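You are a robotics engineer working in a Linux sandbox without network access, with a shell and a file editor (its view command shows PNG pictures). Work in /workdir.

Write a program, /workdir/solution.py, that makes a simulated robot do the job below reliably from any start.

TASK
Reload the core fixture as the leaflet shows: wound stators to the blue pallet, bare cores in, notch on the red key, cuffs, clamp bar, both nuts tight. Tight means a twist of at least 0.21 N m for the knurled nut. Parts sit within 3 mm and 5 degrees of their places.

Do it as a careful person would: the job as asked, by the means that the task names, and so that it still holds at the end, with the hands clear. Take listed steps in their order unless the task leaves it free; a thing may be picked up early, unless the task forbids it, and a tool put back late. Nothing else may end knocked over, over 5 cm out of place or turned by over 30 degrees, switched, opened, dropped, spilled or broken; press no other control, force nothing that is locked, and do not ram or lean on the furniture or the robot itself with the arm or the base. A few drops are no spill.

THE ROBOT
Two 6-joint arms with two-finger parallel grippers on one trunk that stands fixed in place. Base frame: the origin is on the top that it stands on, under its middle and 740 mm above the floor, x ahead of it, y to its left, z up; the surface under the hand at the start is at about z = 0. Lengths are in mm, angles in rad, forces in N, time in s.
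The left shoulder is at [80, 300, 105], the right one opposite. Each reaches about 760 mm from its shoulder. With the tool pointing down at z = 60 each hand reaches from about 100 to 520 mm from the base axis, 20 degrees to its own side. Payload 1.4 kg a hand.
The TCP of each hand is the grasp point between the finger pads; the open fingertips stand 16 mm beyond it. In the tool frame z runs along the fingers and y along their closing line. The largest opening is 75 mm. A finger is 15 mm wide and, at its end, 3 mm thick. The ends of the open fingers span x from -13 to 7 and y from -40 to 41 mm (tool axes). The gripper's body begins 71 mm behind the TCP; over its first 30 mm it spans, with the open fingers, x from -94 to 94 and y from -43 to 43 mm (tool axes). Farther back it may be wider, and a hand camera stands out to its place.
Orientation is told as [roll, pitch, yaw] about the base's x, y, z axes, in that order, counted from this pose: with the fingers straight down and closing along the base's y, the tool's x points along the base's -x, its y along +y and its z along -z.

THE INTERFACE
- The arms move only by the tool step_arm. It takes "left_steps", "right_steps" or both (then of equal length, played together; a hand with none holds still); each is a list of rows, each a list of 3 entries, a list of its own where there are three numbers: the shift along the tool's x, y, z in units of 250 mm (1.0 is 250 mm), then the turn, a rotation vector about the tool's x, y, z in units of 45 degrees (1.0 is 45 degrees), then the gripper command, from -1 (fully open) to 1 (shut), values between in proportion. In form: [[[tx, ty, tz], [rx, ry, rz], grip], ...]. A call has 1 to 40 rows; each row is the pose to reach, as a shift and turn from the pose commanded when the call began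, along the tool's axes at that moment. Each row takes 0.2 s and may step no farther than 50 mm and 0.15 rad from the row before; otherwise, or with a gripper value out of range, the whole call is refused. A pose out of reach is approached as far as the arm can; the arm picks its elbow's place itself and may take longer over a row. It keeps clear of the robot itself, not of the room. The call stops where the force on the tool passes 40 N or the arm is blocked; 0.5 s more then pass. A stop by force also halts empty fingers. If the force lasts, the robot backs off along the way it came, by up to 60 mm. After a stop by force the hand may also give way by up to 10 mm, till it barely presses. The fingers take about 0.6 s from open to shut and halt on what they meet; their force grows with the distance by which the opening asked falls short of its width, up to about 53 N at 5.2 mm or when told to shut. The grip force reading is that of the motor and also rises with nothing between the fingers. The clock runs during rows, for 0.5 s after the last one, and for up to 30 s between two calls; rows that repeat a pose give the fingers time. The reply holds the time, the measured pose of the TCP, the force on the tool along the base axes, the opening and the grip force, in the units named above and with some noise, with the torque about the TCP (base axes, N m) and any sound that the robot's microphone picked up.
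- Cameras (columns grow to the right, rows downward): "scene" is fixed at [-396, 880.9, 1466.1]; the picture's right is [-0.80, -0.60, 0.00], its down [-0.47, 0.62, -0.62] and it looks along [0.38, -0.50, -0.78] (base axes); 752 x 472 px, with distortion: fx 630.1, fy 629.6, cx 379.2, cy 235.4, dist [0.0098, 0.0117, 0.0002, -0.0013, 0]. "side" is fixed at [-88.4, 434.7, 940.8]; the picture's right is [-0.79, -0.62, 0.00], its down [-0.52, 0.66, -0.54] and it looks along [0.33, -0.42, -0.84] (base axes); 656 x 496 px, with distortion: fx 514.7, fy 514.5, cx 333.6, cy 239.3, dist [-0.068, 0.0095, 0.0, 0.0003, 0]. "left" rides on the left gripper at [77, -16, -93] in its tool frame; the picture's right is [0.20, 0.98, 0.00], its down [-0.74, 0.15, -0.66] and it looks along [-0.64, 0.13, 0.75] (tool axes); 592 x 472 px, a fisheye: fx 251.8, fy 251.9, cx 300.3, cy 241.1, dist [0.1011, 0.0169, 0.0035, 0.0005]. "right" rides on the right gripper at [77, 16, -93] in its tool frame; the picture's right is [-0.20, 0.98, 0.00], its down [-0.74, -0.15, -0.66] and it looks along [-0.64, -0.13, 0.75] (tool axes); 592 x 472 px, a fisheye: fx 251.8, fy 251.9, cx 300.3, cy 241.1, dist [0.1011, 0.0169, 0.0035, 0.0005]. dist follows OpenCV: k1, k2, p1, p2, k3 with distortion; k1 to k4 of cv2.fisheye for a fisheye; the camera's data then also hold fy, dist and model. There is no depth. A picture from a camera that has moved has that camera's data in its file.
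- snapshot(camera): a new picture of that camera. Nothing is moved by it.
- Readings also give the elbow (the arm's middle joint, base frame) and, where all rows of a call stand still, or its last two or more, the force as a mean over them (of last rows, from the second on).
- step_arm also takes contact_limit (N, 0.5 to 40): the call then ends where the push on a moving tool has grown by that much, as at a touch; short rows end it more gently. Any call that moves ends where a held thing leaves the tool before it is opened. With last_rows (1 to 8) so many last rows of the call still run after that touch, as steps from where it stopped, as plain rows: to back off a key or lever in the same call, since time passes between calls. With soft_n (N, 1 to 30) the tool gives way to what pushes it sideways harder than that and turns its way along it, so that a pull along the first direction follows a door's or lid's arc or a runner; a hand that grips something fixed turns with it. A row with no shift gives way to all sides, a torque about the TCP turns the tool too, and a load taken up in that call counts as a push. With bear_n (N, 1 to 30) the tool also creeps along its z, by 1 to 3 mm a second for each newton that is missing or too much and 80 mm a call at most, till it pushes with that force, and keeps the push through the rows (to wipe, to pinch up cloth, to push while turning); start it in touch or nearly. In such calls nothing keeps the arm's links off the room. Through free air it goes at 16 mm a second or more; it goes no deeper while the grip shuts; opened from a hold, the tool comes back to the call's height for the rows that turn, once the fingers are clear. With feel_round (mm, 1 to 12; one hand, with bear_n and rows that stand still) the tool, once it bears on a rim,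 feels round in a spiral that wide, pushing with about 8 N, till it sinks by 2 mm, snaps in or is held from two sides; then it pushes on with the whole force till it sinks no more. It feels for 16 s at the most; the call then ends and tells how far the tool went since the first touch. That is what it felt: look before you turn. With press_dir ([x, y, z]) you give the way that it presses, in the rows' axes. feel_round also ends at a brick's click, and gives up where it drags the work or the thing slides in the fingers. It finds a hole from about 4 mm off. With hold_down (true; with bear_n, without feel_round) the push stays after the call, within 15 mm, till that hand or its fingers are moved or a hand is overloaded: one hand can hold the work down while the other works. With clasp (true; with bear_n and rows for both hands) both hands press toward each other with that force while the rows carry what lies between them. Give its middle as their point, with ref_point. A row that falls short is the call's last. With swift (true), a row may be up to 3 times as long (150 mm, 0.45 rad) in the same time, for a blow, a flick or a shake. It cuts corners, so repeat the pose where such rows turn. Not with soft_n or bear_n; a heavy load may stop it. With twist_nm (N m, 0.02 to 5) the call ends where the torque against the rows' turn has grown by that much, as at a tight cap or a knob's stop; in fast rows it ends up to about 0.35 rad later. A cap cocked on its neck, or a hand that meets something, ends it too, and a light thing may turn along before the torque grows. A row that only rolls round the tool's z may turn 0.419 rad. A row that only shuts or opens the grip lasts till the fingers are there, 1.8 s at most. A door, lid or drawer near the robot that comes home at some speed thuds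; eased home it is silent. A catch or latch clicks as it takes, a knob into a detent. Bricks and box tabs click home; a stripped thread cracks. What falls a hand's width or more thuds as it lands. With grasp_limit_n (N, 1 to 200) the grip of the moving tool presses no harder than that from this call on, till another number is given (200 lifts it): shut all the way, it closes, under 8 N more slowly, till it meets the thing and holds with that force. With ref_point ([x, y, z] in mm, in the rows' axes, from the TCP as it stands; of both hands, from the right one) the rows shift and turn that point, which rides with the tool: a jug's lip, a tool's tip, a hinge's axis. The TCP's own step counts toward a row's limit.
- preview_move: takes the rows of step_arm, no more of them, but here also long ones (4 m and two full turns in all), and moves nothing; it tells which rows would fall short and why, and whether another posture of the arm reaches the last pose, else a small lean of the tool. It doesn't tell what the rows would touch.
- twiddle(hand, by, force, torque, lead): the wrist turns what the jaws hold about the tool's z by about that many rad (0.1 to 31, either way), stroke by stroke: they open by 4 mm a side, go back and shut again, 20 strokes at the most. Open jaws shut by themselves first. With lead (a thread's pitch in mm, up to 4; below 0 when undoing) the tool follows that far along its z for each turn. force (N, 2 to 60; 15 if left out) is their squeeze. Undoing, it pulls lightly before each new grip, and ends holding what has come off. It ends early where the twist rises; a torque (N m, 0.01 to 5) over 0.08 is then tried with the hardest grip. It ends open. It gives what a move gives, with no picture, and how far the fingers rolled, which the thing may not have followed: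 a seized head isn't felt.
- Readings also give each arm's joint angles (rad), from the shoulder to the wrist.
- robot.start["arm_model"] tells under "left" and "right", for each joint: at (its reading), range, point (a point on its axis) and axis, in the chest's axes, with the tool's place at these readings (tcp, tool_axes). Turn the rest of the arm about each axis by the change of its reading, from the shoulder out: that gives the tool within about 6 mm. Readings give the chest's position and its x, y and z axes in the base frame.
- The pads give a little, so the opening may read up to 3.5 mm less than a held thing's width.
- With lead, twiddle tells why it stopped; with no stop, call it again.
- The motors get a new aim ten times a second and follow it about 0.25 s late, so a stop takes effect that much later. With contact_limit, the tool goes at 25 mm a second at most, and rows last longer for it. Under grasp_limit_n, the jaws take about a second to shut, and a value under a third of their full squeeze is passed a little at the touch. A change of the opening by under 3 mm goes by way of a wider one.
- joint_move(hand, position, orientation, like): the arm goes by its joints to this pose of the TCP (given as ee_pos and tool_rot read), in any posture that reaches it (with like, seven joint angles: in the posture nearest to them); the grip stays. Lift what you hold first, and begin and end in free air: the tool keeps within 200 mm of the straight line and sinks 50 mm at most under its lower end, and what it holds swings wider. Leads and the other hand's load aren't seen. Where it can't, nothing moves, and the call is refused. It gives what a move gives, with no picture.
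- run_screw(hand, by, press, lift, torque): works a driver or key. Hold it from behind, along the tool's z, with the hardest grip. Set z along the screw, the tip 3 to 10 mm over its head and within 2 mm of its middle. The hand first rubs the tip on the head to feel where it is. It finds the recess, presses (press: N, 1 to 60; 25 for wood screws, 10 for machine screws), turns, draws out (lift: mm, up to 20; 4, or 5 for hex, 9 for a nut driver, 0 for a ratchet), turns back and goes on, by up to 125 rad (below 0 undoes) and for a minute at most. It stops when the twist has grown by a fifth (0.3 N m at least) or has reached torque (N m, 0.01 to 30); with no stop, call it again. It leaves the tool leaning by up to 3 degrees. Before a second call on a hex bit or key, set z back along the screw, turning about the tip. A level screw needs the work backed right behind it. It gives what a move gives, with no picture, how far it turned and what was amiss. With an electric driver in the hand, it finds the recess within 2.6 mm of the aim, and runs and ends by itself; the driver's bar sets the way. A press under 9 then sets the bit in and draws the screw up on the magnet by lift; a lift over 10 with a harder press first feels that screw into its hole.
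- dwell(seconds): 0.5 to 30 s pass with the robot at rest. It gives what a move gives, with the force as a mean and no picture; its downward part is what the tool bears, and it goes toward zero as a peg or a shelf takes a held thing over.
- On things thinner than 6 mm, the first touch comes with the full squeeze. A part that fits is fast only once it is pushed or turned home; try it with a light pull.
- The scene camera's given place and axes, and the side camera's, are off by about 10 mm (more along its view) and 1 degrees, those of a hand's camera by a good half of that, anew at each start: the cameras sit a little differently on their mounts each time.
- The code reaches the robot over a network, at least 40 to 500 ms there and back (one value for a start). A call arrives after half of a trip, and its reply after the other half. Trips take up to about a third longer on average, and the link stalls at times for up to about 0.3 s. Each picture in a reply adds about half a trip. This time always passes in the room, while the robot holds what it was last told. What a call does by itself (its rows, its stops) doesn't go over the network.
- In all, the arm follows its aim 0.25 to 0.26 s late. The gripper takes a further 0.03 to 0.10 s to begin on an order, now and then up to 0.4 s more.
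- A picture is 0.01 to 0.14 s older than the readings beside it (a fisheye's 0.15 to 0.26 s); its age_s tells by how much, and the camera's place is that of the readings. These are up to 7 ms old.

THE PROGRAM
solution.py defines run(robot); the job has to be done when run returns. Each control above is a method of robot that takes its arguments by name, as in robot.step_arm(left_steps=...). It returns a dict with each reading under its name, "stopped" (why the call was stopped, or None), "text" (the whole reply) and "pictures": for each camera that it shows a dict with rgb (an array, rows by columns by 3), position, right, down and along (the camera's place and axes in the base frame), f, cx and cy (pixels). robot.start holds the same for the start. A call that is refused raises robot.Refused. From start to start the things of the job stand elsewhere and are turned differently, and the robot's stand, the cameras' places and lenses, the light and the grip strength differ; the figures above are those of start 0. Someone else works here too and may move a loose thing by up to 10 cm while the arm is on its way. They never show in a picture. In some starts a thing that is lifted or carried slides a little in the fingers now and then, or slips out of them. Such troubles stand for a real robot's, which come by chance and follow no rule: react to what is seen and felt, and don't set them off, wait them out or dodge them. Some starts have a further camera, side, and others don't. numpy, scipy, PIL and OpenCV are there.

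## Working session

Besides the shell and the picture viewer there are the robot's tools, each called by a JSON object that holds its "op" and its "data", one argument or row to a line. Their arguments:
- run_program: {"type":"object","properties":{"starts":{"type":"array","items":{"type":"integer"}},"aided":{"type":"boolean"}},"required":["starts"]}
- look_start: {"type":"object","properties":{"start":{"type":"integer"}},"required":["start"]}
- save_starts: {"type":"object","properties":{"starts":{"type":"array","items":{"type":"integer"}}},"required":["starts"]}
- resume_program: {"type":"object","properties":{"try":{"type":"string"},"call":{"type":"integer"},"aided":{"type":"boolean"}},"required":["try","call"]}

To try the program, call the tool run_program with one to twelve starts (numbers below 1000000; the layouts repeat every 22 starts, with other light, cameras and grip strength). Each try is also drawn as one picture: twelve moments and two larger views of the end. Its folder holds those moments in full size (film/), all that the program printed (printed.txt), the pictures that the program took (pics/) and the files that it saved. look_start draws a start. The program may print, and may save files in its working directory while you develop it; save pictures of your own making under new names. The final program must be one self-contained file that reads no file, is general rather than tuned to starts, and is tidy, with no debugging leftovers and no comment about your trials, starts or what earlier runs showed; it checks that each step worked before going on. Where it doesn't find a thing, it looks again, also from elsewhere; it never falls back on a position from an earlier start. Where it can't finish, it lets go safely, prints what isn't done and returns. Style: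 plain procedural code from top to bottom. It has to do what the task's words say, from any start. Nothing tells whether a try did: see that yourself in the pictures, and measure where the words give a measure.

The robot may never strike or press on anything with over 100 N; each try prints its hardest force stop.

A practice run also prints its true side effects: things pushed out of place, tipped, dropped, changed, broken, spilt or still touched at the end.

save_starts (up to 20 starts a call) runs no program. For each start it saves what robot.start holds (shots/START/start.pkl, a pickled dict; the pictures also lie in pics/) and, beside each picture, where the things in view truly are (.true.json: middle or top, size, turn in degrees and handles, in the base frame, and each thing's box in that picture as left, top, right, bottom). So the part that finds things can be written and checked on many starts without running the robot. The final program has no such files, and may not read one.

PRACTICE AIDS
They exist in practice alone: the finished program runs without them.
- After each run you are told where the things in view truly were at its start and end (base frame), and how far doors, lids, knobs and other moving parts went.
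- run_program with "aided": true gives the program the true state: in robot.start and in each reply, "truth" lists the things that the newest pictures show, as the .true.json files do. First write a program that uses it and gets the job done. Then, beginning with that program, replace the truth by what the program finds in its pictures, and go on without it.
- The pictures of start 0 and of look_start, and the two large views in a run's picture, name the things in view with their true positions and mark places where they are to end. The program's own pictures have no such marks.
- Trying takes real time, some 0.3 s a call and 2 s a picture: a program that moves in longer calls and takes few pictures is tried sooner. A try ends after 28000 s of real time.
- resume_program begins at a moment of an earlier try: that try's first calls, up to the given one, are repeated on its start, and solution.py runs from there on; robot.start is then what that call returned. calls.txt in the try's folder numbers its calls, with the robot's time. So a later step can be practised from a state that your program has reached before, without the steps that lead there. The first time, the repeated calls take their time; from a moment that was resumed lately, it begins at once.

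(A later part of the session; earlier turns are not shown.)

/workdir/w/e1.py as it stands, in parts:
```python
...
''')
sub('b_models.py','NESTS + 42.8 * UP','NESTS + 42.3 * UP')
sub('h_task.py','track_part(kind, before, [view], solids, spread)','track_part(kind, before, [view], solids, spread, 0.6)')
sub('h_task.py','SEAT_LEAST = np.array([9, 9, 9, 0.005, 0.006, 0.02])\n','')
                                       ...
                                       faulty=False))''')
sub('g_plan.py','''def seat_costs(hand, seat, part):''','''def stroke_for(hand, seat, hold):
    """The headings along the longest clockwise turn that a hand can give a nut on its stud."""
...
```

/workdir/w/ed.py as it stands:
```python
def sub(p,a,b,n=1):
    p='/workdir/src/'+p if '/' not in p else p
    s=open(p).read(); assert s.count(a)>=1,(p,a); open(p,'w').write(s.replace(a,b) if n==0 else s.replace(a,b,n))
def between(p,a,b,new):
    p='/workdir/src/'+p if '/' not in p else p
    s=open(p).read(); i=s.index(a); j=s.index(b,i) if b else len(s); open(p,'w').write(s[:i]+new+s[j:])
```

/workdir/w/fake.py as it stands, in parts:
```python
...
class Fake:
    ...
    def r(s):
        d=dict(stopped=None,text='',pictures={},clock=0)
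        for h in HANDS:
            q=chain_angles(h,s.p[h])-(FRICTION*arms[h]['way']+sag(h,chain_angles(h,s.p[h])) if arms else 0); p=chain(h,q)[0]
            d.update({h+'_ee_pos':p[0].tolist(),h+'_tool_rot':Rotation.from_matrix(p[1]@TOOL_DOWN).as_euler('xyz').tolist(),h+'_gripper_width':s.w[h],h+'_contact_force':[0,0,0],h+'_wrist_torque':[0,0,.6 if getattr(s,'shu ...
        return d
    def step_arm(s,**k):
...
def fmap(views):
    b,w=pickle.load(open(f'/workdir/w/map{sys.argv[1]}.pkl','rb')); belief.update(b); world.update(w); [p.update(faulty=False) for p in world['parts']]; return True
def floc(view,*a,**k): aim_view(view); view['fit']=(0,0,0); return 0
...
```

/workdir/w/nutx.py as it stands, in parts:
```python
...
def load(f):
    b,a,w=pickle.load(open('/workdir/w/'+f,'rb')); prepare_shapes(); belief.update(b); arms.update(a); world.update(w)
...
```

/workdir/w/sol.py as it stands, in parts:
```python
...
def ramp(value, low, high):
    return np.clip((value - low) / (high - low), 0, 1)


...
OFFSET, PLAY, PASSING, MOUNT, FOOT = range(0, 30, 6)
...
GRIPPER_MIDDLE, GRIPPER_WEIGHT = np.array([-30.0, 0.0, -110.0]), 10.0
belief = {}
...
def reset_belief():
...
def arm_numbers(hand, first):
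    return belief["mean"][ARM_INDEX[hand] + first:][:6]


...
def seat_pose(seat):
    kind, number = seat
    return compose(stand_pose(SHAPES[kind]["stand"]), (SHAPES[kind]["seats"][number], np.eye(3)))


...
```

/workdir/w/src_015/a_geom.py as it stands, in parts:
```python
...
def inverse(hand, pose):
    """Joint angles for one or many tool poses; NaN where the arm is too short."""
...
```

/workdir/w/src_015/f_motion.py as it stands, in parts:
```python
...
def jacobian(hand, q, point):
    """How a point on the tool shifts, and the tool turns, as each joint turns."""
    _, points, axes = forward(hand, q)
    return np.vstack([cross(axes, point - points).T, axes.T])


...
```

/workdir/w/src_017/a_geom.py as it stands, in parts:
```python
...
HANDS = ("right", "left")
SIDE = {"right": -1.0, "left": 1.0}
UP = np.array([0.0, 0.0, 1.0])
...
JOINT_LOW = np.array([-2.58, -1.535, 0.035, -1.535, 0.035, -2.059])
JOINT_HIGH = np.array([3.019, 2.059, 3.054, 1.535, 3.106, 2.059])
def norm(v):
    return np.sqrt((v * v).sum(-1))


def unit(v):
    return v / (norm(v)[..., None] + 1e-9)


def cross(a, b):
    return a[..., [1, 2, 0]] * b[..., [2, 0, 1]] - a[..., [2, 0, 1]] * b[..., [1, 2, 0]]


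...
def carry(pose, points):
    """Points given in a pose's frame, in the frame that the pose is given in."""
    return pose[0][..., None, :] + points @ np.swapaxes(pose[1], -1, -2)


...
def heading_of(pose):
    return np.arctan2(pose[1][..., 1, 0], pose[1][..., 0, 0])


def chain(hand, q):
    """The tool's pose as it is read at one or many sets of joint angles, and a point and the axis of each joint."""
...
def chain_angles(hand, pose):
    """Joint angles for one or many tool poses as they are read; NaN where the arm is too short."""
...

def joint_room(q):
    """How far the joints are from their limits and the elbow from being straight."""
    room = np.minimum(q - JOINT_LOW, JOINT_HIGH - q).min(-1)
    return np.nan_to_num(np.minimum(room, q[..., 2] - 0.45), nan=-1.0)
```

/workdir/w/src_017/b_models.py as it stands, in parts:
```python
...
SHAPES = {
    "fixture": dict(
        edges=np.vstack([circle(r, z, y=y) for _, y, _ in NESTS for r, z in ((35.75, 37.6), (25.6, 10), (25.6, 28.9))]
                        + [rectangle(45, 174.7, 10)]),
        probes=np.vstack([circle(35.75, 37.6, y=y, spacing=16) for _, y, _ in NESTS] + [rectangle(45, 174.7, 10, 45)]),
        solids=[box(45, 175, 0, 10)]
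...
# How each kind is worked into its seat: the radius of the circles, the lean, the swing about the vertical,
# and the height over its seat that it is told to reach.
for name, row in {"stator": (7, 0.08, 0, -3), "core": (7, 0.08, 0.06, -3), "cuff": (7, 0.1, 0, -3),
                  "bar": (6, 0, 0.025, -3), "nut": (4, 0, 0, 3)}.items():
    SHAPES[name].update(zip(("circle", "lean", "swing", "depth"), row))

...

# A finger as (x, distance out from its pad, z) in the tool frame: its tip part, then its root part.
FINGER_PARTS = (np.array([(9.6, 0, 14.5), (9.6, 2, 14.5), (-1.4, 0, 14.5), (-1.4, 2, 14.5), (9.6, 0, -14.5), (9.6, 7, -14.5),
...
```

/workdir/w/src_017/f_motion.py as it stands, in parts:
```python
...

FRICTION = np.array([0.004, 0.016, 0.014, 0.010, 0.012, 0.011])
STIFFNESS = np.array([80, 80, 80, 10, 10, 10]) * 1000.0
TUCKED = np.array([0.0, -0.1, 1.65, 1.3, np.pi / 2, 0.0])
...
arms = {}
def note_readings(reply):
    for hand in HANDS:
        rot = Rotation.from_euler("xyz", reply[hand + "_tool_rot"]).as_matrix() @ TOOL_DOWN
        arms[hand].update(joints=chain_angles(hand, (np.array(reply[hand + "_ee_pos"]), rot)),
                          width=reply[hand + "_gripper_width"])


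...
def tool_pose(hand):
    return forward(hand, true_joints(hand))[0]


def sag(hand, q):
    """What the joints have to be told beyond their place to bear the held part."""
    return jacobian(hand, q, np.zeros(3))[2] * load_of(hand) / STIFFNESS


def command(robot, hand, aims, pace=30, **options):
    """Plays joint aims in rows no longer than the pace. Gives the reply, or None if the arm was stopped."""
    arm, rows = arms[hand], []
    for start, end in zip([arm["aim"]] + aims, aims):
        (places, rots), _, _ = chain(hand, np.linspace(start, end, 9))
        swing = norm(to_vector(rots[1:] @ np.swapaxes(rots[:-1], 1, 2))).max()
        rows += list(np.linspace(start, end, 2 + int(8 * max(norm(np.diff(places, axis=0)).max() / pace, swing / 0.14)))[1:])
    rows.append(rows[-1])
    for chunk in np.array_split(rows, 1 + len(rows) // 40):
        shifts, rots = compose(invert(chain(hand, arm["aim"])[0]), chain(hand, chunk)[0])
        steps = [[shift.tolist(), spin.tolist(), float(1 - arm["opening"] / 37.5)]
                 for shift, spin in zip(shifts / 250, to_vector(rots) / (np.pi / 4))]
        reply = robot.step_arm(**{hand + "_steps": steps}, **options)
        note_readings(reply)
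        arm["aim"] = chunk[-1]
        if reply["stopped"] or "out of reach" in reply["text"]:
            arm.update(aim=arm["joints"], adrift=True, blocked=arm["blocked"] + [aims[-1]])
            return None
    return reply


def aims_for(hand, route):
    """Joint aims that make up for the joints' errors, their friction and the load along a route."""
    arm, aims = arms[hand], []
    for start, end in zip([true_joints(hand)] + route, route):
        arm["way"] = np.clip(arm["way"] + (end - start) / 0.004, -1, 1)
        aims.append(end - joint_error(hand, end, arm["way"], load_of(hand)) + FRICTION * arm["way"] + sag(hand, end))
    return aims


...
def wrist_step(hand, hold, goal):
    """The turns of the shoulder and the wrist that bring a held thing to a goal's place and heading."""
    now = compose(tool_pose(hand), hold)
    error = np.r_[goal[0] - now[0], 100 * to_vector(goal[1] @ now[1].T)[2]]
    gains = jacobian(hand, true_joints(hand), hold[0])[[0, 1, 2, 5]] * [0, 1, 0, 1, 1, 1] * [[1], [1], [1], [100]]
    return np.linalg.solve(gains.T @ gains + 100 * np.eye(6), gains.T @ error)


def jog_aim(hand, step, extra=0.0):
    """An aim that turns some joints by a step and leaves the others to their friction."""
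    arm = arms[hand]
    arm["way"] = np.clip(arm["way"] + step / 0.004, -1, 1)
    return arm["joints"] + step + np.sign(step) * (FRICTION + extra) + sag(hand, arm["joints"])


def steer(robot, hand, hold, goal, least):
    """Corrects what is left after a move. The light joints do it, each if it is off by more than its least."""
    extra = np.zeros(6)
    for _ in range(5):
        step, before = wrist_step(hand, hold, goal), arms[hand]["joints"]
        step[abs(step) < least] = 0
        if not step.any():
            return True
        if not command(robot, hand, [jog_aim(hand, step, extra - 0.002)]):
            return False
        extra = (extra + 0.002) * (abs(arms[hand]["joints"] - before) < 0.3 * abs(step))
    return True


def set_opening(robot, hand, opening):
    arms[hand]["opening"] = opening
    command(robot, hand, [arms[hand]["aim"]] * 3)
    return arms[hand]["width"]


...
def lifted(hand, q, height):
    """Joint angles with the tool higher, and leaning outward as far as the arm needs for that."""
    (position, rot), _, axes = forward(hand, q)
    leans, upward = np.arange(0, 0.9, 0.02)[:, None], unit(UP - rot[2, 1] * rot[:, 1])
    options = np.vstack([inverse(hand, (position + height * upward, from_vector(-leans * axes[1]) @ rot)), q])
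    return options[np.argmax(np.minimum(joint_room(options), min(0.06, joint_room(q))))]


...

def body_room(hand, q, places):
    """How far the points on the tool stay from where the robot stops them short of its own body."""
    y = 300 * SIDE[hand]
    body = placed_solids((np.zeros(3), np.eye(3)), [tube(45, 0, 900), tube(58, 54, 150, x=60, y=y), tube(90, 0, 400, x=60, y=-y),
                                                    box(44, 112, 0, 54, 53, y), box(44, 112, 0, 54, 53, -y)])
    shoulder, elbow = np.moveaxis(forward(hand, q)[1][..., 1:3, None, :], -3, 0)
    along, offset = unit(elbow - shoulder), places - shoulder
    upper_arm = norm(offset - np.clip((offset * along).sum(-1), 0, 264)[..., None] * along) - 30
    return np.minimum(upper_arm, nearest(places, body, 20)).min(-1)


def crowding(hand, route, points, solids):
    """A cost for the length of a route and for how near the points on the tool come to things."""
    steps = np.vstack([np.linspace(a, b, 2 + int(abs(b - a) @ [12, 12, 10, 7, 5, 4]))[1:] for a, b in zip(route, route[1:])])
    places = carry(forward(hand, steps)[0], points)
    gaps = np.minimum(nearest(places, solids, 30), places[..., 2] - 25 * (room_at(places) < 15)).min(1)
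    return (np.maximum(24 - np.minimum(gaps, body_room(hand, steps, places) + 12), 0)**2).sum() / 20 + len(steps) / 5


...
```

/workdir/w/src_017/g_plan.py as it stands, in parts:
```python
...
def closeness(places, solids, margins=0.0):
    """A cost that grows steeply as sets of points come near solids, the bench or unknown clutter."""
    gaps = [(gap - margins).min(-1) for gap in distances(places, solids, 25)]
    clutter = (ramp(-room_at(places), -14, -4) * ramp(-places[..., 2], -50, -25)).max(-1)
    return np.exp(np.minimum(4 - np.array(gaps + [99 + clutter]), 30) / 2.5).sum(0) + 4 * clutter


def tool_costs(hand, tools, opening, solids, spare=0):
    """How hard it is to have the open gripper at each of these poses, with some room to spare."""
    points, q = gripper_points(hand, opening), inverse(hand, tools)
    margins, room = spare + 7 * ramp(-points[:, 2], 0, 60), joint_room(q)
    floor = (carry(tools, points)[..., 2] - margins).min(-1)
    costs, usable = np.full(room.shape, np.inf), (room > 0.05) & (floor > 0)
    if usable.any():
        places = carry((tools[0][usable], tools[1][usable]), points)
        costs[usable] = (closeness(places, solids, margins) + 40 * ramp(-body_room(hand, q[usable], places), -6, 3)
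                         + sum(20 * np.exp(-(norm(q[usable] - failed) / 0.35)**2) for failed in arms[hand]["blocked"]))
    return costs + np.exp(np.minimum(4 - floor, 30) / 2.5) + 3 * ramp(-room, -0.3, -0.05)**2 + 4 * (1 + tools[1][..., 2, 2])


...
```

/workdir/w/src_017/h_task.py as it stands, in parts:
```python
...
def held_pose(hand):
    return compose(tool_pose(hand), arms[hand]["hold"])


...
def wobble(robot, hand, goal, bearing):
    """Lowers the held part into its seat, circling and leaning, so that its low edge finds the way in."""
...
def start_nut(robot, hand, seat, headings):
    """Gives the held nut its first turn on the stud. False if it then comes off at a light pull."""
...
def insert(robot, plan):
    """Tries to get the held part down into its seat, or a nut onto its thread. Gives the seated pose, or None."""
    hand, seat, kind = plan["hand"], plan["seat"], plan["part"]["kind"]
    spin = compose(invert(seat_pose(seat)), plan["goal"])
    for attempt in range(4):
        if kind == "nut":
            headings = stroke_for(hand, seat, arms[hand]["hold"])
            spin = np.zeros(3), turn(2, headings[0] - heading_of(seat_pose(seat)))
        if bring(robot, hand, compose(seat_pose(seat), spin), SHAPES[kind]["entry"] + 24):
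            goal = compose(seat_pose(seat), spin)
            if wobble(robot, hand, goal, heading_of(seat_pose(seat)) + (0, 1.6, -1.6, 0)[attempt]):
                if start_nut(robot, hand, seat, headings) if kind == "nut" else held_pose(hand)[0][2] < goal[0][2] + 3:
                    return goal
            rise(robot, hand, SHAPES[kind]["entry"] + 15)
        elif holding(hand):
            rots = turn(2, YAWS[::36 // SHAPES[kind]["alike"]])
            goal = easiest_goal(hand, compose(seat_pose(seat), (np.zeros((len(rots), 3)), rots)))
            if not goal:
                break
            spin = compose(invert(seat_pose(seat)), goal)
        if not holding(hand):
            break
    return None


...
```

```bash
cd /workdir/w; cat > e2.py <<'EOF'
from ed import *
between('a_geom.py','def joint_room(q):',None,'')
s=open('/workdir/src/a_geom.py').read().rstrip()+'\n\n\n'; open('/workdir/src/a_geom.py','w').write(s)
sub('b_models.py','''# A finger as (x''','''# The robot keeps these balls on the right gripper (middle, radius) clear of these rods (ends, radius).
GUARD_BALLS = np.array([(x, sign * y, z, r) for sign in (1, -1) for x, y, z, r in
                        ((-1, 38, 3, 14), (-33, 41, -30, 17), (-6, 46, -57, 24), (-75, 46, -64, 23))]
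                       + [(85, 19, -112, 18), (-50, 0, -135, 50), (-60, 0, -225, 45)], float)
GUARD_RODS = np.array([(0, 0, 0, -40, 0, 600, 18), (5, 0, 30, -8, 0, 65, 45)]
                      + [rod for y in (-300, 300) for rod in ((55, y, 36, 60, y, 90, 58), (60, y - 72, 36, 60, y + 72, 36, 41))],
                      float)

# A finger as (x''')
sub('f_motion.py','''FRICTION = np.array([0.004, 0.016, 0.014, 0.010, 0.012, 0.011])
''','''FRICTION = np.array([0.004, 0.008, 0.014, 0.0105, 0.0095, 0.011])
FRICTION_BY_REACH = np.array([0, 2.8, 0, 6, 15, 0]) * 1e-5
''')
sub('f_motion.py','''def command(robot, hand, aims''','''def friction(hand, q):
    """What the joints have to be told beyond their place to move at all."""
    return FRICTION + FRICTION_BY_REACH * abs(jacobian(hand, q, GRIPPER_MIDDLE)[2])


def joint_room(hand, q):
    """How far the joints are from their limits and the elbow from being straight."""
    q = q - arm_numbers(hand, OFFSET)
    room = np.minimum(q - JOINT_LOW, JOINT_HIGH - q).min(-1)
    return np.nan_to_num(np.minimum(room, q[..., 2] - 0.45), nan=-1.0)


def body_room(hand, q):
    """How far the gripper is from where the robot stops it short of its own body."""
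    mirror, (tool, points, axes) = np.array([1, -SIDE[hand], 1]), chain(hand, q - arm_numbers(hand, OFFSET))
    balls, shoulder, elbow = carry(tool, GUARD_BALLS[:, :3] * mirror), points[..., 1:2, :], points[..., 2:3, :]
    upper_arm = shoulder, elbow - 28 * cross(axes[..., 1:2, :], unit(elbow - shoulder)), 45
    gaps = []
    for start, end, radius in [(rod[:3] * mirror, rod[3:6] * mirror, rod[6]) for rod in GUARD_RODS] + [upper_arm]:
        share = np.clip(((balls - start) * (end - start)).sum(-1) / norm(end - start)**2, 0, 1)
        gaps.append(norm(balls - start - share[..., None] * (end - start)) - GUARD_BALLS[:, 3] - radius)
    return np.nan_to_num(np.min(gaps, (0, -1)), nan=-99)


def back_off(robot, hand):
    """Shifts a gripper that was stopped short of the robot's own body a little away from it."""
    arm, (position, rot) = arms[hand], tool_pose(hand)
    shifts = 15 * unit(np.mgrid[-1:2, -1:2, 0:2].reshape(3, -1).T + 0.1 * UP)
    rooms = body_room(hand, inverse(hand, (position + shifts, np.tile(rot, (len(shifts), 1, 1)))))
    for shift in shifts[np.argsort(-rooms)[:10:2]]:
        reply = robot.step_arm(**{hand + "_steps": [[(shift @ rot / 250).tolist(), [0, 0, 0], 1 - arm["opening"] / 37.5]]})
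        note_readings(reply)
        if "out of reach" not in reply["text"]:
            break


def command(robot, hand, aims''')
sub('f_motion.py','''            arm.update(aim=arm["joints"], adrift=True''','''            if "would meet" in reply["text"]:
                back_off(robot, hand)
            arm.update(aim=arm["joints"], adrift=True''')
sub('f_motion.py','+ FRICTION * arm["way"] + sag','+ friction(hand, end) * arm["way"] + sag')
between('f_motion.py','def jog_aim(','def set_opening(','''def steer(robot, hand, hold, goal, least):
    """Corrects what is left after a move. The light joints do it, each if it is off by more than its least."""
    arm, push = arms[hand], np.full(6, 0.85)
    for _ in range(5):
        step, before = wrist_step(hand, hold, goal), arm["joints"]
        step[abs(step) < least] = 0
        if not step.any():
            return True
        arm["way"] = np.clip(arm["way"] + step / 0.004, -1, 1)
        if not command(robot, hand, [before + step + np.sign(step) * push * friction(hand, before) + sag(hand, before)]):
            return False
        push = np.where(abs(arm["joints"] - before) < 0.3 * abs(step), push + 0.2, 0.85)
    return True


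''')
between('f_motion.py','def body_room(hand, q, places)','def crowding(','')
sub('f_motion.py','body_room(hand, steps, places) + 12','body_room(hand, steps) + 8')
sub('f_motion.py','np.minimum(joint_room(options), min(0.06, joint_room(q)))','np.minimum(joint_room(hand, options), min(0.06, joint_room(hand, q)))')
sub('g_plan.py','joint_room(q)','joint_room(hand, q)')
sub('g_plan.py','''        costs[usable] = (closeness(places, solids, margins) + 40 * ramp(-body_room(hand, q[usable], places), -6, 3)
''','''        above = inverse(hand, (tools[0][usable] + 40 * UP, tools[1][usable]))
        guard = np.minimum(body_room(hand, q[usable]), body_room(hand, np.where(np.isnan(above), q[usable], above)) + 3)
        costs[usable] = (closeness(places, solids, margins) + 70 * ramp(-guard, -18, 2)**2
''')
sub('h_task.py','joint_room(','joint_room(hand, ',0)
sub('b_models.py','''# and the height over its seat that it is told to reach.
for name, row in {"stator": (7, 0.08, 0, -3), "core": (7, 0.08, 0.06, -3), "cuff": (7, 0.1, 0, -3),
                  "bar": (6, 0, 0.025, -3), "nut": (4, 0, 0, 3)}.items():
    SHAPES[name].update(zip(("circle", "lean", "swing", "depth"), row))''','''# the height over its seat that it is told to reach, and the height under which it counts as in.
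for name, row in {"stator": (7, 0.08, 0, -3, 4), "core": (7, 0.08, 0.06, -3, 3), "cuff": (7, 0.1, 0, -3, 4.3),
                  "bar": (6, 0, 0.025, -3, 5), "nut": (4, 0, 0, 3, 12)}.items():
    SHAPES[name].update(zip(("circle", "lean", "swing", "depth", "home"), row))''')
sub('h_task.py','''            if wobble(robot, hand, goal, heading_of(seat_pose(seat)) + (0, 1.6, -1.6, 0)[attempt]):
                if start_nut(robot, hand, seat, headings) if kind == "nut" else held_pose(hand)[0][2] < goal[0][2] + 3:
                    return goal
''','''            if kind == "nut" and arms[hand]["hold"][1][2, 2] > -0.985:
                break
            if (wobble(robot, hand, goal, heading_of(seat_pose(seat)) + (0, 1.6, -1.6, 0)[attempt])
                    and held_pose(hand)[0][2] < goal[0][2] + SHAPES[kind]["home"]
                    and (kind != "nut" or start_nut(robot, hand, seat, headings))):
                return goal
''')
sub('fake.py'.join(['/workdir/w/','']),"FRICTION*arms[h]['way']","friction(h,chain_angles(h,s.p[h]))*arms[h]['way']")
sub('/workdir/w/fake.py',"if arms else 0)","if arms and belief else 0)")
EOF
python e2.py; python build.py; cat > t48.py <<'EOF'
from dev import *
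reset_belief(); belief['mean'][:]=0; D=np.load('guard.npy'); D=D[(D[:,9]==0)&(D[:,8]==0)]
for h in HANDS:
    d=D[D[:,0]==SIDE[h]]; room=body_room(h,d[:,1:7]); print(h,[(a,d[(room>=a)&(room<a+3),7].mean().round(3).item()) for a in range(-12,21,3)],d[room>21,7].mean())
EOF
python t48.py; python fake.py 131
```

```text
right [(-12, 0.953), (-9, 0.86), (-6, 0.724), (-3, 0.419), (0, 0.172), (3, 0.059), (6, 0.019), (9, 0.008), (12, 0.014), (15, 0.0), (18, 0.009)] 0.002319512902290519
left [(-12, 0.919), (-9, 0.844), (-6, 0.677), (-3, 0.457), (0, 0.206), (3, 0.042), (6, 0.043), (9, 0.021), (12, 0.009), (15, 0.004), (18, 0.009)] 0.0010852713178294573
The fixture is reloaded.
3456 rows
```

```bash
cd /workdir; ls; ls w src; wc -l src/*
```

```text
pics
runs
shots
solution.py
src
start0
w
src:
a_geom.py
b_models.py
c_vision.py
d_calib.py
e_parts.py
f_motion.py
g_plan.py
h_task.py

w:
005_start0.poses
005_start1.poses
005_start12.poses
__pycache__
a.png
b.png
ba.py
ba0.pkl
ba2.py
ba3.py
build.py
cal0.pkl
cal0.py
cal1.py
cam.py
cam_015_start100.pkl
cam_015_start101.pkl
cam_015_start110.pkl
cam_015_start131.pkl
cam_015_start134.pkl
cmds.pkl
dev.py
devsol.py
e1.py
e2.py
ed.py
f0.py
f1.py
fake.py
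fk2.py
geo.py
guard.npy
guard_fit.pkl
ins.py
k0.py
kin.py
map0.pkl
map100.pkl
map101.pkl
map110.pkl
map112.pkl
map115.pkl
map117.pkl
map118.pkl
map124.pkl
map125.pkl
map126.pkl
map129.pkl
map131.pkl
map134.pkl
map21.pkl
map227.pkl
map_015_start100.pkl
map_015_start101.pkl
map_015_start110.pkl
map_015_start131.pkl
map_015_start134.pkl
mont.py
mot.py
nutx.py
o1.txt
o2.txt
odd.sh
prev.py
raw.py
rep.sh
rp.py
scene0.png
scene1.png
scene2.png
scene3.png
seat_015_start100.pkl
seat_015_start101.pkl
seat_015_start110.pkl
seat_015_start131.pkl
seat_015_start134.pkl
selfc.pkl
side0.png
side1.png
side2.png
side3.png
sol.py
src_015
src_016
src_017
st_015_start110_229.pkl
surv.py
t1.py
t10.py
t11.py
t12.py
t13.py
t14.py
t14b.py
t15.py
t16.py
t17.py
t18.py
t19.py
t2.py
t20.py
t21.py
t22.py
t23.py
t24.py
t25.py
t26.py
t27.py
t28.py
t29.py
t3.py
t30.py
t31.py
t32.py
t33.py
t34.py
t35.py
t36.py
t37.py
t4.py
t40.py
t41.py
t42.py
t43.py
t44.py
t45.py
t46.py
t47.py
t48.py
t5.py
t6.py
t7.py
t8.py
t9.py
tr.sh
truth.py
vis.py
wrap.py
  131 src/a_geom.py
  111 src/b_models.py
  176 src/c_vision.py
  200 src/d_calib.py
  397 src/e_parts.py
  272 src/f_motion.py
  204 src/g_plan.py
  375 src/h_task.py
 1866 total
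```

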